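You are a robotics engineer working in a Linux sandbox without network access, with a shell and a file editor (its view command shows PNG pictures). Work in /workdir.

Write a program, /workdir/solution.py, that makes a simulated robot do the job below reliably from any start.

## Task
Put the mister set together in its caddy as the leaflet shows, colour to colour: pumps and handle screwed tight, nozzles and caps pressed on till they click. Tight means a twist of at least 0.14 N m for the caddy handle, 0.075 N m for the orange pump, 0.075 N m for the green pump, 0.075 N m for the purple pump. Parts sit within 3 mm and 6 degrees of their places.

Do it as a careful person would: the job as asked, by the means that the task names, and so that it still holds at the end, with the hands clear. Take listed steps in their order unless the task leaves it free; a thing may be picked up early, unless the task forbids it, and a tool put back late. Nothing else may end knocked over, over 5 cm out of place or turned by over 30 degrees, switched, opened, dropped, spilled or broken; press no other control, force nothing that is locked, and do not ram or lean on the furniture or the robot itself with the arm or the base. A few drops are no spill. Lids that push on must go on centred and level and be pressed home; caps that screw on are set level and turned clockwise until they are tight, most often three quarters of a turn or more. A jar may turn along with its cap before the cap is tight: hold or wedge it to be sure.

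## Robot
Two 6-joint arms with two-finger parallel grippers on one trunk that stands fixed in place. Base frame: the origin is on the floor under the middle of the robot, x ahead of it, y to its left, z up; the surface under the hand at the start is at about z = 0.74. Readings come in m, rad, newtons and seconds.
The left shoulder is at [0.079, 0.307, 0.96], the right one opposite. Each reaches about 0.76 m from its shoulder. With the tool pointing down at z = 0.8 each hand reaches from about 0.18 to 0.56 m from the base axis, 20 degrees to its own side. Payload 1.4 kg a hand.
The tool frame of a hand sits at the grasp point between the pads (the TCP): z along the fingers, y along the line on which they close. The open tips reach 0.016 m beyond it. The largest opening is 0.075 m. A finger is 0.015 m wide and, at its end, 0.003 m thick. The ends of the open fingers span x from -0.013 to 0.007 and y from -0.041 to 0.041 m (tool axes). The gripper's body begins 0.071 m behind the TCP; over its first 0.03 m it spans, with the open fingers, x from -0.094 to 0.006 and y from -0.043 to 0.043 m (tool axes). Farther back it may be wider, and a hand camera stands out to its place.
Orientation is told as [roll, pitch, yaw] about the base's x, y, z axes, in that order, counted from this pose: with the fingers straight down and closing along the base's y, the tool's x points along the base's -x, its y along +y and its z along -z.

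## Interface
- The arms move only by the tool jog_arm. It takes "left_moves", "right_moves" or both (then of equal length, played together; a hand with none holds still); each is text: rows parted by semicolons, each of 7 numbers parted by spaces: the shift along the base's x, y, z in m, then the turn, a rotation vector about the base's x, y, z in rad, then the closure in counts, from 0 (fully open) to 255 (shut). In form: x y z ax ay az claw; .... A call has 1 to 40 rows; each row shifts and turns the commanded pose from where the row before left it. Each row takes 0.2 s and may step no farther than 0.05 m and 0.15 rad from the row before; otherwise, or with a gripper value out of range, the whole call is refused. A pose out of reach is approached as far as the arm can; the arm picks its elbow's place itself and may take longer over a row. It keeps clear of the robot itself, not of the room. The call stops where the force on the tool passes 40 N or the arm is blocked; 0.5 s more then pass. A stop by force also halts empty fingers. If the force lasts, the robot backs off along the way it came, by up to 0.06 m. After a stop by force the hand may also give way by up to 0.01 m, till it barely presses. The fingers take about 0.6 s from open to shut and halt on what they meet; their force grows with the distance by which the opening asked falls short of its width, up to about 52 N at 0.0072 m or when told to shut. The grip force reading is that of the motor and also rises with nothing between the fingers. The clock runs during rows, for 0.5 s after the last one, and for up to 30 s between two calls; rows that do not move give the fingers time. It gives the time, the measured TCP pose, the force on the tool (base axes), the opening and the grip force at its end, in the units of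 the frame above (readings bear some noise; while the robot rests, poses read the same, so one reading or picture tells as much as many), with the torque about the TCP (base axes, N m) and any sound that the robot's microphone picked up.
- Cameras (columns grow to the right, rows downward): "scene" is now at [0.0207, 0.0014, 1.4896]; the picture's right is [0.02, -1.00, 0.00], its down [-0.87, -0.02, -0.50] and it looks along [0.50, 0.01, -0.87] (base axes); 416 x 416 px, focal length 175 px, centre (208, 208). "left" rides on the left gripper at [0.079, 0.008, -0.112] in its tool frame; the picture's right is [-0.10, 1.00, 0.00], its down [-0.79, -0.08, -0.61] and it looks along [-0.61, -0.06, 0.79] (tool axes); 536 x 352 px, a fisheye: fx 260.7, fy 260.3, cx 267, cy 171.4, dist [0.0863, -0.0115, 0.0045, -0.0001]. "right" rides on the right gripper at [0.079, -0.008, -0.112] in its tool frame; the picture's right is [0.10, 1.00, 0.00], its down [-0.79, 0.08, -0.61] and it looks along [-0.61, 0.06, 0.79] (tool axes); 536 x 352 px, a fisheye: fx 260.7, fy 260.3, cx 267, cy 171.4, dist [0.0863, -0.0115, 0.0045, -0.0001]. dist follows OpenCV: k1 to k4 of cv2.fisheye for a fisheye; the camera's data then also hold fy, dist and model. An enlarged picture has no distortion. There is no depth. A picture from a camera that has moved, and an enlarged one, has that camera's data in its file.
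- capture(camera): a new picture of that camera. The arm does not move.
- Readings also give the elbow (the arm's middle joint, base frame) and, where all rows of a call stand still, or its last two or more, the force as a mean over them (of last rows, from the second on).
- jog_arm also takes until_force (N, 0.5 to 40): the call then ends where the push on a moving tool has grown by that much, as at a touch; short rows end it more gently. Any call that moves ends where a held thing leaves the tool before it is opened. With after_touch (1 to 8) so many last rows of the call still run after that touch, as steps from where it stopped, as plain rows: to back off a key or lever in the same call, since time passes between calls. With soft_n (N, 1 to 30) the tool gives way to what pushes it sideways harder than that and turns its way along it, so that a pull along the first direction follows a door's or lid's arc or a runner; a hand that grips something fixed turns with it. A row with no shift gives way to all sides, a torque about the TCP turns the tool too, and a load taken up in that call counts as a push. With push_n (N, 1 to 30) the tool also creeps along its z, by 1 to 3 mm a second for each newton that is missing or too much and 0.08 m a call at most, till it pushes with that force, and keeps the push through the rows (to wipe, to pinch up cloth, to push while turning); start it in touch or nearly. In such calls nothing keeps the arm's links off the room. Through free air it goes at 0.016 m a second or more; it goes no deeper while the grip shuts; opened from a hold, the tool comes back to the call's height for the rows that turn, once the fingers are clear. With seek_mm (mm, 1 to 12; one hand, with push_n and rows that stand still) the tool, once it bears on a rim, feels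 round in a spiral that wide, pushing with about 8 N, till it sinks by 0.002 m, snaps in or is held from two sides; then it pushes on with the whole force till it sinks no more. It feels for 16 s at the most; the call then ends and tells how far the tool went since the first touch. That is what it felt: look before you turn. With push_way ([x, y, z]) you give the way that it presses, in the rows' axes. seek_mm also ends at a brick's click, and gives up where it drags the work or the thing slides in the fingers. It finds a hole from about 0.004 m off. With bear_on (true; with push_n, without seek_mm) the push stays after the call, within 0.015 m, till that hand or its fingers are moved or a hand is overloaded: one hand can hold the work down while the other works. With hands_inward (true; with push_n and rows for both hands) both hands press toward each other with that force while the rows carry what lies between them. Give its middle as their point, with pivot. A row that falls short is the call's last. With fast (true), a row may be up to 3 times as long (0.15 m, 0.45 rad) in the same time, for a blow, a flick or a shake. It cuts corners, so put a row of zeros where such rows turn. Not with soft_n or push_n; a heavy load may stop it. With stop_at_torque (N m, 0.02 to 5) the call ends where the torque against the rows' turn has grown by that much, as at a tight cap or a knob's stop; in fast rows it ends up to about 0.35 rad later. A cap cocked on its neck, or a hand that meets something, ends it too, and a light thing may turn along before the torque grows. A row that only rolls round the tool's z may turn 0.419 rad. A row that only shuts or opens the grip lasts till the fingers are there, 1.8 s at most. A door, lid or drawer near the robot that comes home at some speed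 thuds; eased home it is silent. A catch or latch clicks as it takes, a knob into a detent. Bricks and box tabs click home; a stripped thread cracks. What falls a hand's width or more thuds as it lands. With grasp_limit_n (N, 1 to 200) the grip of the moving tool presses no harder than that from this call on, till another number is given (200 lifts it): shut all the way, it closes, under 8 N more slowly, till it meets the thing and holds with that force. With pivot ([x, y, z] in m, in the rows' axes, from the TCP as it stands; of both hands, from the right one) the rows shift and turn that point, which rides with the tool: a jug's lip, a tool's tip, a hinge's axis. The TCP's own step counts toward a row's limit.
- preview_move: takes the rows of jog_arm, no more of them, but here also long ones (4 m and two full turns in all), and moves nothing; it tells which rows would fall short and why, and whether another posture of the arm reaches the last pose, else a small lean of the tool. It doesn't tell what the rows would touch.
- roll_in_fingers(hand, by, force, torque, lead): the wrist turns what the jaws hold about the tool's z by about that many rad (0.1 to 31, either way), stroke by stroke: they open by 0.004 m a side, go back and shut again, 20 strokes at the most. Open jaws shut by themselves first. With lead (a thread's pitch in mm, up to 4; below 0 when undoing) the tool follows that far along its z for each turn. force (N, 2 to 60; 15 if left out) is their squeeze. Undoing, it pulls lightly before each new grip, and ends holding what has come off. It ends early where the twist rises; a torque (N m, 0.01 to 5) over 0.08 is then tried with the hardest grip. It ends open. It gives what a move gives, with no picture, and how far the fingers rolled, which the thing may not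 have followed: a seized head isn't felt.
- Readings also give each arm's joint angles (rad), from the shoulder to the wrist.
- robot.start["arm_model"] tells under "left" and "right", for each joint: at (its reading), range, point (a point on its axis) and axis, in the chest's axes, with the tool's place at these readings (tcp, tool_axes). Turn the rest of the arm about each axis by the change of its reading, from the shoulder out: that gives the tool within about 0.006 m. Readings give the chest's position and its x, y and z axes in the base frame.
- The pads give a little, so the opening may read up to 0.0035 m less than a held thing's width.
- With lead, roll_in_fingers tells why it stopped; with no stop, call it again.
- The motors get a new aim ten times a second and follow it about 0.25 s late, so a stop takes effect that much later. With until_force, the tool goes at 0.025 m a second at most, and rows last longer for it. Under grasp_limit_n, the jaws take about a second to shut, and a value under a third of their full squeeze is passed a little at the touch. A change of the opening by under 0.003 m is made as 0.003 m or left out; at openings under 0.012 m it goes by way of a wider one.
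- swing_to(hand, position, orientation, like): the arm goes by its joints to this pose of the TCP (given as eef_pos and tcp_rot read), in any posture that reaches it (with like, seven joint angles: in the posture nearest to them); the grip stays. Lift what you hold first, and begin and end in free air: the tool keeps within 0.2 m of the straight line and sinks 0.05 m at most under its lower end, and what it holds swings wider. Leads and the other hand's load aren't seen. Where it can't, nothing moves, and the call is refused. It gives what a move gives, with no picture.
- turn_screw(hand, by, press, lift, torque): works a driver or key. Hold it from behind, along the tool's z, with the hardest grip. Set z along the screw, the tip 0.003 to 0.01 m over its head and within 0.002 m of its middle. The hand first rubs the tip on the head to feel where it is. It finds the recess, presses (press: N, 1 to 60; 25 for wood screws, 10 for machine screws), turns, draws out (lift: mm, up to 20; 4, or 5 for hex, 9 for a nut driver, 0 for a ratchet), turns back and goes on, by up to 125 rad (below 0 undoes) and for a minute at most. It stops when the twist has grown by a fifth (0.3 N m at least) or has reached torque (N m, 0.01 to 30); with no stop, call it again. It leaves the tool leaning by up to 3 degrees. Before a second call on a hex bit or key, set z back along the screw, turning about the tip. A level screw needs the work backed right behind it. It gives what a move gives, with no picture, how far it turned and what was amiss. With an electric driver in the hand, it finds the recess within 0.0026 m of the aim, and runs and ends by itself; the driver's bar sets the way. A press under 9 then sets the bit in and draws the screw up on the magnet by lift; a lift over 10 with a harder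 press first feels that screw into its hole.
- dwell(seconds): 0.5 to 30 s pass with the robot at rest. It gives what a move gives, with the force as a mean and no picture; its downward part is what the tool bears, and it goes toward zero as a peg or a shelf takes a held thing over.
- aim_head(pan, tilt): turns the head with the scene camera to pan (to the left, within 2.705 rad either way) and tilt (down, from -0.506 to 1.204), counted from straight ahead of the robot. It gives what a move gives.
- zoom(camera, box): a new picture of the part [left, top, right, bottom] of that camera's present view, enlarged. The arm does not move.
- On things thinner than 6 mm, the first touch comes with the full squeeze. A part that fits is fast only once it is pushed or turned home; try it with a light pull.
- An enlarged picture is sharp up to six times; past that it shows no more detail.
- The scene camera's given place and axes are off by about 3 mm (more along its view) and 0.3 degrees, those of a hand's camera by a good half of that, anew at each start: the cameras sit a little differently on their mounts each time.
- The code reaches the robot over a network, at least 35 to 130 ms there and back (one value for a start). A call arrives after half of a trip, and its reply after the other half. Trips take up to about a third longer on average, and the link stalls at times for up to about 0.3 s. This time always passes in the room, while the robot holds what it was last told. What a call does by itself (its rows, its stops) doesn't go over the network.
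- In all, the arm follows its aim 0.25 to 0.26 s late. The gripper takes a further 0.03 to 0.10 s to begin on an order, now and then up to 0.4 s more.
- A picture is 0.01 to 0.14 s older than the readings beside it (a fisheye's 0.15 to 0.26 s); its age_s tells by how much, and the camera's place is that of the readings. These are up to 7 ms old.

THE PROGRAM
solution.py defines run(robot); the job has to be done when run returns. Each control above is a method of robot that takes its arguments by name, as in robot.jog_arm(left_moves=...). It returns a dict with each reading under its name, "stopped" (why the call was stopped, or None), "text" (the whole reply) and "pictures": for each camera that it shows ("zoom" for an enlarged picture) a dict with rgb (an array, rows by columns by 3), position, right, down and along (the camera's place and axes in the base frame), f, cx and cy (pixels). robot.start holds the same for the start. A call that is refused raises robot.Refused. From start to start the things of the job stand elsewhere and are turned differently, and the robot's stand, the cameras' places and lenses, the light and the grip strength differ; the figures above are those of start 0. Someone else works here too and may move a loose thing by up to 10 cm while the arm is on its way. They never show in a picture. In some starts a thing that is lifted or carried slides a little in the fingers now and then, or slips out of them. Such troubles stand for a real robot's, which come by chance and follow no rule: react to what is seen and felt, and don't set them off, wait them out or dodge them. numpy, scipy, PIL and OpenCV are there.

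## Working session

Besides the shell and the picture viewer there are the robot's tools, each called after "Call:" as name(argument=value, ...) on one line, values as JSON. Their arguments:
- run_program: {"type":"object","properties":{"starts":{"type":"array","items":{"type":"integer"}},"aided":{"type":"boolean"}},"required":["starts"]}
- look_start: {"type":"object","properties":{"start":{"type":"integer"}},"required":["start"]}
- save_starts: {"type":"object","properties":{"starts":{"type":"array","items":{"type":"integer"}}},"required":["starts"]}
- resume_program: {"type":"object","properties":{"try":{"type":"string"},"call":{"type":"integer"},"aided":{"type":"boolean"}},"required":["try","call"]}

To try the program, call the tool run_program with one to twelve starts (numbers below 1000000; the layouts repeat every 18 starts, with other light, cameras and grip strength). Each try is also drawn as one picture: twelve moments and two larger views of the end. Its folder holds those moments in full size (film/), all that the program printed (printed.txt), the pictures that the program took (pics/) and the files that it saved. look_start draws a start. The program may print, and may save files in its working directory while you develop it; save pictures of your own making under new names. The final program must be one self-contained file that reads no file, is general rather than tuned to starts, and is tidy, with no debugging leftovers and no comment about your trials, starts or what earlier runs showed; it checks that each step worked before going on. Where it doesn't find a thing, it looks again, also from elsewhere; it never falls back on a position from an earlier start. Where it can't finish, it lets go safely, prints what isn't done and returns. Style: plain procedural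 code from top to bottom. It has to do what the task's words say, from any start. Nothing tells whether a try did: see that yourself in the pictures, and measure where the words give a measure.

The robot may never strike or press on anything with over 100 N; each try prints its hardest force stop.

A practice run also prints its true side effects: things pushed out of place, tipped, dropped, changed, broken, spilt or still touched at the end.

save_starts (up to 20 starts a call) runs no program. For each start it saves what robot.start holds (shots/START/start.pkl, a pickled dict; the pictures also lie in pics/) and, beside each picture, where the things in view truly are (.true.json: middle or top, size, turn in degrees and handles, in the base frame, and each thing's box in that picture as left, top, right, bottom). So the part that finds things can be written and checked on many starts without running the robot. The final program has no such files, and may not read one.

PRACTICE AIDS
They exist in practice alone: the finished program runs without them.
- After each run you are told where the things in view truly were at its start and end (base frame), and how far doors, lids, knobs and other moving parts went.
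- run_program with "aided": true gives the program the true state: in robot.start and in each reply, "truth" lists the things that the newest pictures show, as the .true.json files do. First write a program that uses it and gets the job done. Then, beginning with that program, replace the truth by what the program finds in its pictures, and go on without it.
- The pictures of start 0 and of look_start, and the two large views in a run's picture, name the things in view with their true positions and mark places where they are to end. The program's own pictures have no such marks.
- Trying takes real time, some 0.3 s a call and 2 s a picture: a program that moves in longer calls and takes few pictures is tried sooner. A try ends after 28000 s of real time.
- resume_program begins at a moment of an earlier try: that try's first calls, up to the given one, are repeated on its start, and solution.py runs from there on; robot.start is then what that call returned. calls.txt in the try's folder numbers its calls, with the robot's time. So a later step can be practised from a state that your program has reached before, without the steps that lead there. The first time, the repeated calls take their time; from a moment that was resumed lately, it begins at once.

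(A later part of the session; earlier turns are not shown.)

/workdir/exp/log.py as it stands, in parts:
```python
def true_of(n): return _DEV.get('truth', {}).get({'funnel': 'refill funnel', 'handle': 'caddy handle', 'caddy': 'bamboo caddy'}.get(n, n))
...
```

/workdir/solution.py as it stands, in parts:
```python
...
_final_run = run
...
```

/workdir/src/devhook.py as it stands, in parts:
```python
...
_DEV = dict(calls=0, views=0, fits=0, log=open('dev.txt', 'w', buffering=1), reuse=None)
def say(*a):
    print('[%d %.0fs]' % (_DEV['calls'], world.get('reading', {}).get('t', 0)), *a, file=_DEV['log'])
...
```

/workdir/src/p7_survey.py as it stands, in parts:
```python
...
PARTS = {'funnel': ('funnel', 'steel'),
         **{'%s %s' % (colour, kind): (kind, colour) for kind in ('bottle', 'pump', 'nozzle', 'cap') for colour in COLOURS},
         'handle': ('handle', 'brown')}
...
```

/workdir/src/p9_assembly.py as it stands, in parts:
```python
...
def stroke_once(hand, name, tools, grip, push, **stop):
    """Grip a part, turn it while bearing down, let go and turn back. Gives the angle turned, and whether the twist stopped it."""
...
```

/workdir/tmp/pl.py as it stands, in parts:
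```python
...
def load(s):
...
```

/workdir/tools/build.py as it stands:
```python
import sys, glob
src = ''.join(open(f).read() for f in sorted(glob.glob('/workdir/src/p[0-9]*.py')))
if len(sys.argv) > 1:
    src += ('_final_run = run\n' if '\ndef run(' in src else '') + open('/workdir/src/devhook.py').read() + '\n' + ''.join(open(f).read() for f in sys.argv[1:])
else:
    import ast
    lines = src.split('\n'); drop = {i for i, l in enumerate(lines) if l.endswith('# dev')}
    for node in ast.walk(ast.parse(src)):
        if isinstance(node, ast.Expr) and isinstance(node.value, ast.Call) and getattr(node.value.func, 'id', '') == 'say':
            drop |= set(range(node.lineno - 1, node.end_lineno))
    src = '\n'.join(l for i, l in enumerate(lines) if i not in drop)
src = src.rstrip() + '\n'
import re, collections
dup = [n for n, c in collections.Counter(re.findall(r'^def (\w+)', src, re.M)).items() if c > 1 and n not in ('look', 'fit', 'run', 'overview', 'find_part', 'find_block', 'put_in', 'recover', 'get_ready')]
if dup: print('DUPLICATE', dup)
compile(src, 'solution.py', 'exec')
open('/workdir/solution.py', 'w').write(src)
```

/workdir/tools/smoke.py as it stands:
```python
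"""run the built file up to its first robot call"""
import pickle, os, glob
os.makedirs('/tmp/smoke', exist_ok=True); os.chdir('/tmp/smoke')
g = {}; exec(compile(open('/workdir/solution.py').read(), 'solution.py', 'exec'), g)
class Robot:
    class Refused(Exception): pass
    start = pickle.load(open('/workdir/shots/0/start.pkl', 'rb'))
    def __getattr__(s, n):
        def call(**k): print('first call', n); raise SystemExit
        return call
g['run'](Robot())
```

Call:
run_program(starts=[256,144,178,238,261,262,263,264,265,266,267,269], aided=true)

```text
start 256: the program ran to its end; ended at 1241 s after 664 calls; force stops 0; side effects: none; picture: runs/071_start256/film.png
truly, at the start (base frame, m): bamboo caddy middle [0.526, -0.06, 0.76], turned -67.0 degrees; orange bottle middle [0.6, 0.308, 0.782], turned 155.0 degrees; green bottle middle [0.419, 0.15, 0.782], turned 103.0 degrees; purple bottle middle [0.603, 0.089, 0.782], turned 152.0 degrees; refill funnel middle [0.57, -0.323, 0.813], turned -165.0 degrees; caddy handle middle [0.458, 0.253, 0.812], turned -148.0 degrees; orange pump middle [0.43, -0.285, 0.753], turned 147.0 degrees; orange nozzle middle [0.369, -0.436, 0.747], turned 69.0 degrees; orange cap middle [0.346, 0.129, 0.754], turned -169.0 degrees; green pump middle [0.352, -0.174, 0.753], turned 15.0 degrees; green nozzle middle [0.518, -0.444, 0.747], turned -46.0 degrees; green cap middle [0.528, 0.276, 0.754], turned 6.0 degrees; purple pump middle [0.363, -0.342, 0.753], turned 161.0 degrees; purple nozzle middle [0.405, -0.3, 0.747], turned -111.0 degrees; purple cap middle [0.485, 0.161, 0.754], turned -92.0 degrees; pump holder middle [0.564, -0.298, 0.775], turned -75.0 degrees
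truly, at the end (base frame, m): bamboo caddy middle [0.526, -0.06, 0.76], turned -67.0 degrees; orange bottle middle [0.475, -0.038, 0.791], turned -99.0 degrees; green bottle middle [0.547, -0.008, 0.791], turned -111.0 degrees; purple bottle middle [0.577, -0.08, 0.791], turned -23.0 degrees; refill funnel middle [0.505, -0.11, 0.77], turned -144.0 degrees; caddy handle middle [0.458, 0.253, 0.812], turned -148.0 degrees; orange pump middle [0.475, -0.038, 0.81], turned 23.0 degrees; orange nozzle middle [0.369, -0.436, 0.747], turned 69.0 degrees; orange cap middle [0.346, 0.129, 0.754], turned -169.0 degrees; green pump middle [0.547, -0.008, 0.81], turned -82.0 degrees; green nozzle middle [0.518, -0.444, 0.747], turned -46.0 degrees; green cap middle [0.528, 0.276, 0.754], turned 6.0 degrees; purple pump middle [0.577, -0.08, 0.81], turned 7.0 degrees; purple nozzle middle [0.405, -0.3, 0.747], turned -111.0 degrees; purple cap middle [0.485, 0.161, 0.754], turned -92.0 degrees; pink mailer right front ear middle [0.368, 0.635, 0.741], turned to -0.0 degrees (shut 90.0, open 0.0)
truly, parts that move: pink mailer right front ear turns from 90 (shut) to 0 (open) degrees: -0 at the start, -0 to -0 on the way, -0 at the end
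Trouble: no clear way for the left arm
pumps done

start 144: the program ran to its end; ended at 1370 s after 722 calls; force stops 0; side effects: none; picture: runs/071_start144/film.png
truly, at the start (base frame, m): bamboo caddy middle [0.485, -0.008, 0.76], turned -175.0 degrees; orange bottle middle [0.542, 0.135, 0.782], turned 167.0 degrees; green bottle middle [0.446, 0.251, 0.782], turned 158.0 degrees; purple bottle middle [0.431, 0.403, 0.782], turned -9.0 degrees; refill funnel middle [0.461, -0.332, 0.813], turned -158.0 degrees; caddy handle middle [0.313, 0.251, 0.812], turned -164.0 degrees; orange pump middle [0.52, -0.453, 0.753], turned -14.0 degrees; orange nozzle middle [0.391, -0.151, 0.747], turned -151.0 degrees; orange cap middle [0.365, 0.131, 0.754], turned -11.0 degrees; green pump middle [0.373, -0.296, 0.752], turned -130.0 degrees; green nozzle middle [0.346, 0.044, 0.747], turned 33.0 degrees; green cap middle [0.353, 0.189, 0.754], turned -174.0 degrees; purple pump middle [0.563, -0.38, 0.753], turned -179.0 degrees; purple nozzle middle [0.534, -0.159, 0.747], turned 21.0 degrees; purple cap middle [0.288, 0.333, 0.754], turned 92.0 degrees; pump holder middle [0.451, -0.307, 0.775], turned -68.0 degrees
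truly, at the end (base frame, m): bamboo caddy middle [0.486, -0.008, 0.76], turned -175.0 degrees; orange bottle middle [0.521, 0.034, 0.791], turned -66.0 degrees; green bottle middle [0.529, -0.043, 0.791], turned -171.0 degrees; purple bottle middle [0.451, -0.05, 0.791], turned 95.0 degrees; refill funnel middle [0.444, 0.027, 0.77], turned -115.0 degrees; caddy handle middle [0.313, 0.251, 0.812], turned -164.0 degrees; orange pump middle [0.521, 0.034, 0.81], turned 23.0 degrees; orange nozzle middle [0.391, -0.151, 0.747], turned -151.0 degrees; orange cap middle [0.365, 0.131, 0.754], turned -11.0 degrees; green pump middle [0.529, -0.043, 0.81], turned -48.0 degrees; green nozzle middle [0.346, 0.044, 0.747], turned 33.0 degrees; green cap middle [0.353, 0.189, 0.754], turned -174.0 degrees; purple pump middle [0.451, -0.05, 0.81], turned 15.0 degrees; purple nozzle middle [0.534, -0.159, 0.747], turned 21.0 degrees; purple cap middle [0.288, 0.333, 0.754], turned 92.0 degrees; pink mailer right front ear middle [0.319, 0.685, 0.741], turned to -0.0 degrees (shut 90.0, open 0.0)
truly, parts that move: pink mailer right front ear turns from 90 (shut) to 0 (open) degrees: -0 at the start, -0 to -0 on the way, -0 at the end
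Trouble: the left arm stopped: stopped in row 4 (left hand): the held thing left the tool; the commanded pose is now the measured one
pumps done

start 178: the program ran to its end; ended at 1289 s after 684 calls; force stops 0; side effects: none; picture: runs/071_start178/film.png
truly, at the start (base frame, m): bamboo caddy middle [0.532, 0.126, 0.76], turned -94.0 degrees; orange bottle middle [0.54, -0.051, 0.782], turned 113.0 degrees; green bottle middle [0.669, 0.017, 0.782], turned 75.0 degrees; purple bottle middle [0.439, 0.409, 0.782], turned -44.0 degrees; refill funnel middle [0.62, -0.305, 0.813], turned -176.0 degrees; caddy handle middle [0.656, 0.382, 0.812], turned 143.0 degrees; orange pump middle [0.499, -0.386, 0.753], turned 116.0 degrees; orange nozzle middle [0.504, -0.137, 0.747], turned 66.0 degrees; orange cap middle [0.651, 0.076, 0.754], turned -56.0 degrees; green pump middle [0.435, -0.249, 0.753], turned 176.0 degrees; green nozzle middle [0.413, -0.162, 0.747], turned -172.0 degrees; green cap middle [0.402, 0.091, 0.754], turned -144.0 degrees; purple pump middle [0.507, -0.226, 0.753], turned -19.0 degrees; purple nozzle middle [0.454, -0.128, 0.747], turned 50.0 degrees; purple cap middle [0.451, -0.074, 0.754], turned -169.0 degrees; soap box middle [0.515, 0.485, 0.748], turned -84.0 degrees
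truly, at the end (base frame, m): bamboo caddy middle [0.532, 0.126, 0.76], turned -95.0 degrees; orange bottle middle [0.497, 0.169, 0.791], turned -80.0 degrees; green bottle middle [0.575, 0.163, 0.791], turned -141.0 degrees; purple bottle middle [0.569, 0.085, 0.791], turned 87.0 degrees; refill funnel middle [0.491, 0.091, 0.77], turned -137.0 degrees; caddy handle middle [0.656, 0.382, 0.812], turned 143.0 degrees; orange pump middle [0.497, 0.169, 0.81], turned 47.0 degrees; orange nozzle middle [0.504, -0.137, 0.747], turned 66.0 degrees; green pump middle [0.575, 0.163, 0.81], turned 37.0 degrees; green nozzle middle [0.413, -0.162, 0.747], turned -172.0 degrees; green cap middle [0.402, 0.091, 0.754], turned -144.0 degrees; purple pump middle [0.569, 0.085, 0.81], turned -27.0 degrees; purple nozzle middle [0.454, -0.128, 0.747], turned 50.0 degrees; purple cap middle [0.451, -0.074, 0.754], turned -169.0 degrees
pumps done

start 238: the program ran to its end; ended at 1223 s after 656 calls; force stops 0; side effects: none; picture: runs/071_start238/film.png
truly, at the start (base frame, m): bamboo caddy middle [0.526, -0.06, 0.76], turned -67.0 degrees; orange bottle middle [0.601, 0.308, 0.782], turned 155.0 degrees; green bottle middle [0.419, 0.15, 0.782], turned 103.0 degrees; purple bottle middle [0.604, 0.089, 0.782], turned 152.0 degrees; refill funnel middle [0.57, -0.323, 0.813], turned -165.0 degrees; caddy handle middle [0.459, 0.253, 0.812], turned -148.0 degrees; orange pump middle [0.43, -0.285, 0.753], turned 147.0 degrees; orange nozzle middle [0.369, -0.436, 0.747], turned 69.0 degrees; orange cap middle [0.346, 0.129, 0.754], turned -169.0 degrees; green pump middle [0.352, -0.174, 0.753], turned 15.0 degrees; green nozzle middle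 [0.518, -0.445, 0.747], turned -46.0 degrees; green cap middle [0.528, 0.276, 0.754], turned 6.0 degrees; purple pump middle [0.363, -0.342, 0.753], turned 161.0 degrees; purple nozzle middle [0.405, -0.3, 0.747], turned -111.0 degrees; purple cap middle [0.485, 0.161, 0.754], turned -92.0 degrees; soap box middle [0.465, 0.435, 0.748], turned -84.0 degrees
truly, at the end (base frame, m): bamboo caddy middle [0.526, -0.06, 0.76], turned -67.0 degrees; orange bottle middle [0.475, -0.038, 0.791], turned -92.0 degrees; green bottle middle [0.547, -0.008, 0.791], turned -113.0 degrees; purple bottle middle [0.577, -0.08, 0.791], turned -14.0 degrees; refill funnel middle [0.505, -0.111, 0.77], turned -144.0 degrees; caddy handle middle [0.459, 0.253, 0.812], turned -148.0 degrees; orange pump middle [0.475, -0.038, 0.81], turned -82.0 degrees; orange nozzle middle [0.369, -0.436, 0.747], turned 69.0 degrees; orange cap middle [0.346, 0.129, 0.754], turned -169.0 degrees; green pump middle [0.547, -0.008, 0.81], turned -82.0 degrees; green nozzle middle [0.518, -0.445, 0.747], turned -46.0 degrees; green cap middle [0.528, 0.276, 0.754], turned 6.0 degrees; purple pump middle [0.577, -0.08, 0.81], turned 16.0 degrees; purple nozzle middle [0.405, -0.3, 0.747], turned -111.0 degrees; purple cap middle [0.485, 0.161, 0.754], turned -92.0 degrees; pink mailer right front ear middle [0.369, 0.635, 0.741], turned to -0.0 degrees (shut 90.0, open 0.0)
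truly, parts that move: pink mailer right front ear turns from 90 (shut) to 0 (open) degrees: -0 at the start, -0 to -0 on the way, -0 at the end
Trouble: no clear way for the left arm
pumps done

start 261: the program ran to its end; ended at 1136 s after 620 calls; force stops 0; side effects: none; picture: runs/071_start261/film.png
truly, at the start (base frame, m): bamboo caddy middle [0.478, 0.082, 0.76], turned -100.0 degrees; orange bottle middle [0.442, 0.268, 0.782], turned 140.0 degrees; green bottle middle [0.307, 0.146, 0.782], turned -69.0 degrees; purple bottle middle [0.291, 0.266, 0.782], turned 150.0 degrees; refill funnel middle [0.459, -0.25, 0.813], turned 173.0 degrees; caddy handle middle [0.256, 0.407, 0.812], turned -143.0 degrees; orange pump middle [0.265, -0.321, 0.753], turned -112.0 degrees; orange nozzle middle [0.267, -0.151, 0.747], turned -79.0 degrees; orange cap middle [0.646, 0.238, 0.754], turned -176.0 degrees; green pump middle [0.421, -0.342, 0.753], turned 107.0 degrees; green nozzle middle [0.356, -0.226, 0.747], turned 130.0 degrees; green cap middle [0.358, -0.1, 0.754], turned -3.0 degrees; purple pump middle [0.338, -0.236, 0.753], turned -81.0 degrees; purple nozzle middle [0.3, -0.072, 0.747], turned -33.0 degrees; purple cap middle [0.334, 0.384, 0.754], turned 39.0 degrees; pump holder middle [0.463, -0.224, 0.775], turned -97.0 degrees
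truly, at the end (base frame, m): bamboo caddy middle [0.479, 0.083, 0.76], turned -100.0 degrees; orange bottle middle [0.447, 0.129, 0.791], turned -77.0 degrees; green bottle middle [0.525, 0.115, 0.791], turned -54.0 degrees; purple bottle middle [0.511, 0.038, 0.791], turned -147.0 degrees; refill funnel middle [0.433, 0.051, 0.77], turned -144.0 degrees; caddy handle middle [0.256, 0.407, 0.812], turned -143.0 degrees; orange pump middle [0.447, 0.129, 0.81], turned 155.0 degrees; orange nozzle middle [0.267, -0.151, 0.747], turned -79.0 degrees; orange cap middle [0.646, 0.238, 0.754], turned -176.0 degrees; green pump middle [0.525, 0.115, 0.81], turned -135.0 degrees; green nozzle middle [0.356, -0.226, 0.747], turned 130.0 degrees; green cap middle [0.358, -0.1, 0.754], turned -3.0 degrees; purple pump middle [0.511, 0.038, 0.81], turned 18.0 degrees; purple nozzle middle [0.3, -0.072, 0.747], turned -33.0 degrees; purple cap middle [0.334, 0.384, 0.754], turned 39.0 degrees; pink mailer right front ear middle [0.269, 0.735, 0.741], turned to -0.0 degrees (shut 90.0, open 0.0)
truly, parts that move: pink mailer right front ear turns from 90 (shut) to 0 (open) degrees: -0 at the start, -0 to -0 on the way, -0 at the end
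Trouble: the orange pump is not where it was
pumps done

start 262: the program ran to its end; ended at 1328 s after 696 calls; force stops 0; side effects: none; picture: runs/071_start262/film.png
truly, at the start (base frame, m): bamboo caddy middle [0.365, 0.088, 0.76], turned -10.0 degrees; orange bottle middle [0.363, 0.342, 0.782], turned 91.0 degrees; green bottle middle [0.617, 0.442, 0.782], turned 103.0 degrees; purple bottle middle [0.471, 0.243, 0.782], turned 89.0 degrees; refill funnel middle [0.54, -0.201, 0.813], turned -164.0 degrees; caddy handle middle [0.445, 0.435, 0.812], turned -143.0 degrees; orange pump middle [0.585, 0.154, 0.753], turned -46.0 degrees; orange nozzle middle [0.366, -0.101, 0.747], turned 45.0 degrees; orange cap middle [0.375, 0.229, 0.754], turned -110.0 degrees; green pump middle [0.609, -0.166, 0.753], turned -94.0 degrees; green nozzle middle [0.417, -0.212, 0.747], turned -128.0 degrees; green cap middle [0.584, 0.079, 0.754], turned 42.0 degrees; purple pump middle [0.576, -0.084, 0.752], turned 38.0 degrees; purple nozzle middle [0.289, -0.281, 0.747], turned 38.0 degrees; purple cap middle [0.57, 0.287, 0.754], turned 40.0 degrees; long blue tile middle [0.471, -0.692, 0.744], turned -94.0 degrees
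truly, at the end (base frame, m): bamboo caddy middle [0.365, 0.088, 0.76], turned -10.0 degrees; orange bottle middle [0.319, 0.056, 0.791], turned -12.0 degrees; green bottle middle [0.332, 0.133, 0.791], turned -150.0 degrees; purple bottle middle [0.409, 0.119, 0.791], turned -132.0 degrees; refill funnel middle [0.396, 0.043, 0.77], turned -136.0 degrees; caddy handle middle [0.445, 0.435, 0.812], turned -143.0 degrees; orange pump middle [0.319, 0.056, 0.81], turned -161.0 degrees; orange nozzle middle [0.366, -0.101, 0.747], turned 45.0 degrees; orange cap middle [0.375, 0.229, 0.754], turned -110.0 degrees; green pump middle [0.332, 0.133, 0.81], turned 22.0 degrees; green nozzle middle [0.417, -0.212, 0.747], turned -128.0 degrees; green cap middle [0.584, 0.079, 0.754], turned 42.0 degrees; purple pump middle [0.409, 0.119, 0.81], turned 60.0 degrees; purple nozzle middle [0.289, -0.281, 0.747], turned 38.0 degrees; purple cap middle [0.57, 0.287, 0.754], turned 40.0 degrees; soap box middle [0.415, 0.585, 0.748], turned -84.0 degrees
pumps done

start 263: the program ran to its end; ended at 1526 s after 789 calls; force stops 0; side effects: none; picture: runs/071_start263/film.png
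truly, at the start (base frame, m): bamboo caddy middle [0.463, 0.229, 0.76], turned 88.0 degrees; orange bottle middle [0.339, 0.263, 0.782], turned -127.0 degrees; green bottle middle [0.39, 0.458, 0.782], turned 126.0 degrees; purple bottle middle [0.364, 0.359, 0.782], turned 6.0 degrees; refill funnel middle [0.555, -0.146, 0.813], turned 180.0 degrees; caddy handle middle [0.536, 0.481, 0.812], turned -143.0 degrees; orange pump middle [0.496, -0.247, 0.753], turned 147.0 degrees; orange nozzle middle [0.365, 0.006, 0.747], turned -144.0 degrees; green pump middle [0.464, -0.038, 0.753], turned -69.0 degrees; green nozzle middle [0.49, 0.059, 0.747], turned 58.0 degrees; purple pump middle [0.622, -0.005, 0.753], turned 82.0 degrees; purple nozzle middle [0.373, 0.122, 0.747], turned 118.0 degrees; purple cap middle [0.491, 0.354, 0.754], turned -109.0 degrees; soap box middle [0.465, 0.635, 0.748], turned -84.0 degrees; pump holder middle [0.555, -0.12, 0.775], turned -90.0 degrees; pink mailer right inner wall middle [0.455, 0.756, 0.741], turned to 0.0 degrees (shut 90.0, open 0.0)
truly, at the end (base frame, m): bamboo caddy middle [0.463, 0.229, 0.76], turned 87.0 degrees; orange bottle middle [0.5, 0.188, 0.791], turned 22.0 degrees; green bottle middle [0.422, 0.191, 0.791], turned 26.0 degrees; purple bottle middle [0.425, 0.269, 0.791], turned 141.0 degrees; refill funnel middle [0.504, 0.265, 0.77], turned -106.0 degrees; caddy handle middle [0.536, 0.481, 0.812], turned -143.0 degrees; orange pump middle [0.5, 0.188, 0.81], turned 16.0 degrees; orange nozzle middle [0.365, 0.006, 0.747], turned -144.0 degrees; green pump middle [0.422, 0.191, 0.81], turned -180.0 degrees; green nozzle middle [0.563, 0.074, 0.747], turned 60.0 degrees; green cap middle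 [0.624, 0.128, 0.754], turned 58.0 degrees; purple pump middle [0.425, 0.269, 0.81], turned -139.0 degrees; purple nozzle middle [0.373, 0.122, 0.747], turned 118.0 degrees; purple cap middle [0.491, 0.354, 0.754], turned -109.0 degrees
truly, parts that move: pink mailer right inner wall turns from 90 (shut) to 0 (open) degrees: 0 at the start, 0 to 0 on the way, 0 at the end
Trouble: the purple pump is not where it was
Trouble: the purple pump is not in the hand as it should be
Trouble: the purple pump is not where it was
pumps done

start 264: the program ran to its end; ended at 1452 s after 776 calls; force stops 0; side effects: none; picture: runs/071_start264/film.png
truly, at the start (base frame, m): bamboo caddy middle [0.465, 0.11, 0.76], turned -88.0 degrees; orange bottle middle [0.406, 0.298, 0.782], turned 81.0 degrees; green bottle middle [0.473, 0.259, 0.782], turned 139.0 degrees; purple bottle middle [0.508, 0.351, 0.782], turned -157.0 degrees; refill funnel middle [0.563, -0.258, 0.813], turned -177.0 degrees; caddy handle middle [0.575, 0.304, 0.812], turned -144.0 degrees; orange pump middle [0.447, -0.166, 0.755], turned 12.0 degrees; orange nozzle middle [0.391, -0.112, 0.747], turned -34.0 degrees; orange cap middle [0.342, 0.267, 0.754], turned 69.0 degrees; green pump middle [0.448, -0.343, 0.753], turned -1.0 degrees; green nozzle middle [0.439, -0.144, 0.747], turned -125.0 degrees; green cap middle [0.494, -0.037, 0.754], turned -56.0 degrees; purple pump middle [0.603, -0.182, 0.761], turned -109.0 degrees; purple nozzle middle [0.658, -0.039, 0.747], turned -18.0 degrees; purple cap middle [0.624, 0.126, 0.754], turned 110.0 degrees; soap box middle [0.465, 0.535, 0.748], turned -84.0 degrees
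truly, at the end (base frame, m): bamboo caddy middle [0.465, 0.11, 0.76], turned -88.0 degrees; orange bottle middle [0.425, 0.147, 0.791], turned -140.0 degrees; green bottle middle [0.503, 0.15, 0.791], turned -83.0 degrees; purple bottle middle [0.507, 0.073, 0.791], turned -81.0 degrees; refill funnel middle [0.428, 0.07, 0.77], turned -136.0 degrees; caddy handle middle [0.575, 0.304, 0.812], turned -144.0 degrees; orange pump middle [0.425, 0.147, 0.81], turned 20.0 degrees; orange nozzle middle [0.391, -0.112, 0.747], turned -34.0 degrees; orange cap middle [0.342, 0.267, 0.754], turned 69.0 degrees; green pump middle [0.503, 0.15, 0.81], turned 45.0 degrees; green nozzle middle [0.439, -0.144, 0.747], turned -125.0 degrees; green cap middle [0.494, -0.037, 0.754], turned -56.0 degrees; purple pump middle [0.507, 0.073, 0.81], turned -33.0 degrees; purple nozzle middle [0.658, -0.039, 0.747], turned -18.0 degrees; purple cap middle [0.624, 0.126, 0.754], turned 110.0 degrees; pink mailer right front ear middle [0.369, 0.735, 0.741], turned to -0.0 degrees (shut 90.0, open 0.0)
truly, parts that move: pink mailer right front ear turns from 90 (shut) to 0 (open) degrees: -0 at the start, -0 to -0 on the way, -0 at the end
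pumps done

start 265: the program ran to its end; ended at 1302 s after 701 calls; force stops 0; side effects: none; picture: runs/071_start265/film.png
truly, at the start (base frame, m): bamboo caddy middle [0.421, 0.117, 0.76], turned -164.0 degrees; orange bottle middle [0.454, 0.347, 0.782], turned -114.0 degrees; green bottle middle [0.531, 0.493, 0.782], turned -153.0 degrees; purple bottle middle [0.433, 0.456, 0.782], turned 15.0 degrees; refill funnel middle [0.543, -0.146, 0.813], turned 166.0 degrees; caddy handle middle [0.354, 0.487, 0.812], turned 162.0 degrees; orange pump middle [0.603, -0.214, 0.753], turned 173.0 degrees; orange nozzle middle [0.414, -0.232, 0.747], turned 110.0 degrees; orange cap middle [0.357, 0.248, 0.754], turned 165.0 degrees; green pump middle [0.383, -0.205, 0.753], turned 143.0 degrees; green cap middle [0.376, 0.337, 0.754], turned 10.0 degrees; purple pump middle [0.441, -0.157, 0.752], turned -154.0 degrees; purple nozzle middle [0.448, -0.075, 0.747], turned 82.0 degrees; purple cap middle [0.534, 0.295, 0.754], turned 44.0 degrees; soap box middle [0.415, 0.635, 0.748], turned -84.0 degrees; pump holder middle [0.549, -0.121, 0.775], turned -104.0 degrees
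truly, at the end (base frame, m): bamboo caddy middle [0.421, 0.117, 0.76], turned -165.0 degrees; orange bottle middle [0.448, 0.166, 0.791], turned 158.0 degrees; green bottle middle [0.47, 0.091, 0.791], turned 95.0 degrees; purple bottle middle [0.393, 0.07, 0.791], turned -98.0 degrees; refill funnel middle [0.374, 0.144, 0.77], turned -157.0 degrees; caddy handle middle [0.354, 0.487, 0.812], turned 162.0 degrees; orange pump middle [0.448, 0.166, 0.81], turned 147.0 degrees; orange nozzle middle [0.414, -0.232, 0.747], turned 110.0 degrees; orange cap middle [0.357, 0.248, 0.754], turned 165.0 degrees; green pump middle [0.47, 0.091, 0.81], turned -133.0 degrees; green nozzle middle [0.53, -0.289, 0.747], turned 9.0 degrees; green cap middle [0.376, 0.337, 0.754], turned 10.0 degrees; purple pump middle [0.393, 0.07, 0.81], turned -131.0 degrees; purple nozzle middle [0.448, -0.075, 0.747], turned 82.0 degrees; purple cap middle [0.534, 0.295, 0.754], turned 44.0 degrees
pumps done

start 266: the program ran to its end; ended at 1233 s after 662 calls; force stops 0; side effects: none; picture: runs/071_start266/film.png
truly, at the start (base frame, m): bamboo caddy middle [0.47, 0.062, 0.76], turned -8.0 degrees; orange bottle middle [0.507, 0.195, 0.782], turned 8.0 degrees; green bottle middle [0.607, 0.23, 0.782], turned -35.0 degrees; purple bottle middle [0.453, 0.295, 0.782], turned -145.0 degrees; refill funnel middle [0.494, -0.305, 0.813], turned 176.0 degrees; caddy handle middle [0.535, 0.284, 0.812], turned 147.0 degrees; orange pump middle [0.341, -0.349, 0.753], turned 86.0 degrees; orange nozzle middle [0.608, -0.405, 0.747], turned -70.0 degrees; orange cap middle [0.295, 0.184, 0.754], turned -178.0 degrees; green pump middle [0.397, -0.218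, 0.753], turned -72.0 degrees; green nozzle middle [0.286, -0.04, 0.747], turned 75.0 degrees; green cap middle [0.343, 0.091, 0.754], turned 108.0 degrees; purple pump middle [0.538, -0.173, 0.753], turned -122.0 degrees; purple nozzle middle [0.402, -0.442, 0.747], turned 94.0 degrees; purple cap middle [0.553, 0.342, 0.754], turned -136.0 degrees; soap box middle [0.415, 0.485, 0.748], turned -84.0 degrees
truly, at the end (base frame, m): bamboo caddy middle [0.47, 0.062, 0.76], turned -8.0 degrees; orange bottle middle [0.426, 0.03, 0.791], turned 140.0 degrees; green bottle middle [0.436, 0.106, 0.791], turned 75.0 degrees; purple bottle middle [0.515, 0.095, 0.791], turned -9.0 degrees; refill funnel middle [0.504, 0.018, 0.77], turned -146.0 degrees; caddy handle middle [0.535, 0.284, 0.812], turned 147.0 degrees; orange pump middle [0.426, 0.03, 0.81], turned 16.0 degrees; orange nozzle middle [0.608, -0.405, 0.747], turned -70.0 degrees; orange cap middle [0.295, 0.184, 0.754], turned -178.0 degrees; green pump middle [0.436, 0.106, 0.81], turned -117.0 degrees; green nozzle middle [0.286, -0.04, 0.747], turned 75.0 degrees; green cap middle [0.343, 0.091, 0.754], turned 108.0 degrees; purple pump middle [0.515, 0.095, 0.81], turned 5.0 degrees; purple nozzle middle [0.402, -0.442, 0.747], turned 94.0 degrees; purple cap middle [0.553, 0.342, 0.754], turned -136.0 degrees; pink mailer right front ear middle [0.319, 0.685, 0.741], turned to -0.0 degrees (shut 90.0, open 0.0)
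truly, parts that move: pink mailer right front ear turns from 90 (shut) to 0 (open) degrees: -0 at the start, -0 to -0 on the way, -0 at the end
pumps done

start 267: the program ran to its end; ended at 1339 s after 691 calls; force stops 0; side effects: none; picture: runs/071_start267/film.png
truly, at the start (base frame, m): bamboo caddy middle [0.543, -0.009, 0.76], turned 15.0 degrees; orange bottle middle [0.341, 0.37, 0.782], turned -180.0 degrees; green bottle middle [0.621, 0.269, 0.782], turned -129.0 degrees; purple bottle middle [0.343, 0.266, 0.782], turned 3.0 degrees; refill funnel middle [0.482, -0.311, 0.813], turned 174.0 degrees; caddy handle middle [0.426, 0.344, 0.812], turned 177.0 degrees; orange nozzle middle [0.638, -0.179, 0.747], turned -40.0 degrees; orange cap middle [0.289, -0.071, 0.754], turned -70.0 degrees; green pump middle [0.333, -0.171, 0.753], turned 27.0 degrees; green nozzle middle [0.312, -0.132, 0.747], turned 4.0 degrees; green cap middle [0.339, -0.051, 0.754], turned -155.0 degrees; purple pump middle [0.562, -0.153, 0.753], turned 30.0 degrees; purple nozzle middle [0.329, -0.364, 0.747], turned -33.0 degrees; purple cap middle [0.415, 0.061, 0.754], turned 56.0 degrees; soap box middle [0.415, 0.485, 0.748], turned -84.0 degrees; pink mailer right inner wall middle [0.405, 0.606, 0.741], turned to 0.0 degrees (shut 90.0, open 0.0)
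truly, at the end (base frame, m): bamboo caddy middle [0.544, -0.01, 0.76], turned 14.0 degrees; orange bottle middle [0.515, -0.056, 0.791], turned 96.0 degrees; green bottle middle [0.497, 0.019, 0.791], turned 167.0 degrees; purple bottle middle [0.572, 0.039, 0.791], turned -42.0 degrees; refill funnel middle [0.591, -0.037, 0.77], turned -166.0 degrees; caddy handle middle [0.426, 0.344, 0.812], turned 177.0 degrees; orange pump middle [0.515, -0.056, 0.81], turned 152.0 degrees; orange nozzle middle [0.638, -0.179, 0.747], turned -40.0 degrees; orange cap middle [0.289, -0.071, 0.754], turned -70.0 degrees; green pump middle [0.497, 0.019, 0.81], turned 102.0 degrees; green nozzle middle [0.312, -0.132, 0.747], turned 4.0 degrees; green cap middle [0.339, -0.051, 0.754], turned -155.0 degrees; purple pump middle [0.572, 0.039, 0.81], turned 5.0 degrees; purple nozzle middle [0.329, -0.364, 0.747], turned -33.0 degrees; purple cap middle [0.415, 0.061, 0.754], turned 56.0 degrees; pink mailer right front ear middle [0.319, 0.685, 0.741], turned to -0.0 degrees (shut 90.0, open 0.0)
truly, parts that move: pink mailer right inner wall turns from 90 (shut) to 0 (open) degrees: 0 at the start, 0 to 0 on the way, 0 at the end; pink mailer right front ear turns from 90 (shut) to 0 (open) degrees: -0 at the start, -0 to -0 on the way, -0 at the end
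pumps done

start 269: the program ran to its end; ended at 1267 s after 667 calls; force stops 0; side effects: none; picture: runs/071_start269/film.png
truly, at the start (base frame, m): bamboo caddy middle [0.34, 0.116, 0.76], turned -165.0 degrees; orange bottle middle [0.679, 0.47, 0.782], turned 142.0 degrees; green bottle middle [0.328, 0.515, 0.782], turned 76.0 degrees; purple bottle middle [0.51, 0.39, 0.782], turned 3.0 degrees; refill funnel middle [0.522, -0.079, 0.813], turned 172.0 degrees; caddy handle middle [0.388, 0.422, 0.812], turned 168.0 degrees; orange pump middle [0.436, 0.035, 0.753], turned 153.0 degrees; orange nozzle middle [0.379, -0.017, 0.747], turned 43.0 degrees; orange cap middle [0.542, 0.152, 0.754], turned -152.0 degrees; green cap middle [0.471, 0.248, 0.754], turned -45.0 degrees; purple pump middle [0.444, -0.167, 0.753], turned -123.0 degrees; purple nozzle middle [0.486, 0.186, 0.747], turned 1.0 degrees; purple cap middle [0.518, 0.528, 0.754], turned 62.0 degrees; pump holder middle [0.525, -0.053, 0.775], turned -98.0 degrees
truly, at the end (base frame, m): bamboo caddy middle [0.34, 0.116, 0.76], turned -165.0 degrees; orange bottle middle [0.366, 0.164, 0.791], turned -83.0 degrees; green bottle middle [0.387, 0.089, 0.791], turned 163.0 degrees; purple bottle middle [0.312, 0.068, 0.791], turned 110.0 degrees; refill funnel middle [0.291, 0.144, 0.77], turned -147.0 degrees; caddy handle middle [0.388, 0.422, 0.812], turned 168.0 degrees; orange pump middle [0.366, 0.164, 0.81], turned 159.0 degrees; orange nozzle middle [0.379, -0.017, 0.747], turned 43.0 degrees; orange cap middle [0.542, 0.152, 0.754], turned -152.0 degrees; green pump middle [0.387, 0.089, 0.81], turned 167.0 degrees; green cap middle [0.471, 0.248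, 0.754], turned -45.0 degrees; purple pump middle [0.312, 0.068, 0.81], turned 89.0 degrees; purple nozzle middle [0.486, 0.186, 0.747], turned 1.0 degrees; purple cap middle [0.518, 0.528, 0.754], turned 62.0 degrees
truly, parts that move: pink mailer right inner wall turns from 90 (shut) to 0 (open) degrees: 0 at the start, 0 to 0 on the way, 0 at the end
pumps done
```

```bash
cd /workdir; for d in runs/071_*; do grep -h "REL.*pump\| strokes " $d/dev.txt | python3 -c "
import sys,re
lean=''
for l in sys.stdin:
    m=re.search(r'strokes \w+ pump (\w+) lean (-?\d+) sweep (\d+)',l)
    if m: lean=m.group(1)[0]+m.group(2)+'/'+m.group(3)
    m=re.search(r'REL (\w+) pump (\[.*\])',l)
    if m: r=eval(m.group(2)); print('$(basename $d | cut -c10-)',m.group(1),lean,-sum(r),[-x for x in r if abs(x)>1])
"; done
```

```text
144 green r40/108 720 [101, 105, 105, 106, 104, 105, 90]
144 orange l40/108 720 [106, 105, 106, 106, 106, 106, 86]
144 purple r20/108 720 [106, 105, 106, 105, 107, 106, 85]
178 green l40/108 720 [105, 105, 106, 104, 106, 107, 87]
178 purple l50/108 720 [104, 106, 106, 104, 105, 104, 90]
178 orange l10/108 720 [105, 105, 105, 106, 106, 107, 86]
238 purple r50/108 721 [103, 105, 106, 104, 104, 105, 92]
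238 green r50/108 720 [105, 107, 107, 104, 106, 105, 87]
238 orange r20/108 720 [106, 105, 106, 105, 107, 107, 84]
256 purple r50/108 720 [105, 105, 107, 106, 106, 106, 85]
256 green r50/108 719 [103, 105, 106, 104, 105, 106, 90]
256 orange r20/108 720 [105, 107, 105, 106, 106, 107, 83]
261 green l30/108 720 [106, 106, 107, 104, 105, 107, 84]
261 purple l40/108 720 [101, 106, 106, 106, -2, 106, 106, -2, 90]
261 orange l10/108 720 [101, 104, 104, 105, 106, 106, 94]
262 purple l0/108 720 [104, 104, 105, 105, 106, 105, 91]
262 green l0/108 719 [104, 104, 102, 106, 105, 106, 92]
262 orange l0/108 720 [104, 105, 105, 105, 105, 105, 71, 2, 14]
263 orange l10/108 720 [100, 105, 104, 101, 107, 106, 93, 6]
263 green l0/108 719 [105, 107, 104, 103, 105, 107, 83, 5]
263 purple l0/108 720 [101, 102, 105, 105, 107, 106, 91, 4]
264 green l20/108 720 [106, 106, 107, 105, 106, 107, 82]
264 purple l30/108 719 [106, 107, 105, 105, 106, 107, 83]
264 orange l0/108 720 [102, 101, 105, 104, 107, 106, 80, 4, 14]
265 green l10/108 714 [104, 103, 105, 105, 106, 107, 86]
265 orange l0/108 719 [94, 103, 106, 106, 106, 106, 86, 3, 12]
265 purple l0/108 720 [106, 102, 107, 105, 106, 106, 88]
266 purple l20/108 720 [105, 107, 106, 106, 106, 107, 81, 3]
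266 green l0/108 720 [106, 101, 106, 105, 106, 106, 89]
266 orange l10/108 720 [103, 95, 106, 94, 106, 104, 101, 11]
267 purple l50/96 720 [90, 94, 94, 92, 94, 92, 94, 67]
267 orange r30/108 719 [106, 106, 106, 107, 107, 107, 77]
267 green l40/108 720 [103, 106, 106, 107, 107, 106, 86]
269 orange l0/108 720 [105, 105, 104, 106, 106, 107, 89]
269 green l0/108 720 [107, 106, 104, 105, 106, 105, 87]
269 purple l0/108 719 [105, 105, 105, 104, 106, 106, 73, 15]
```

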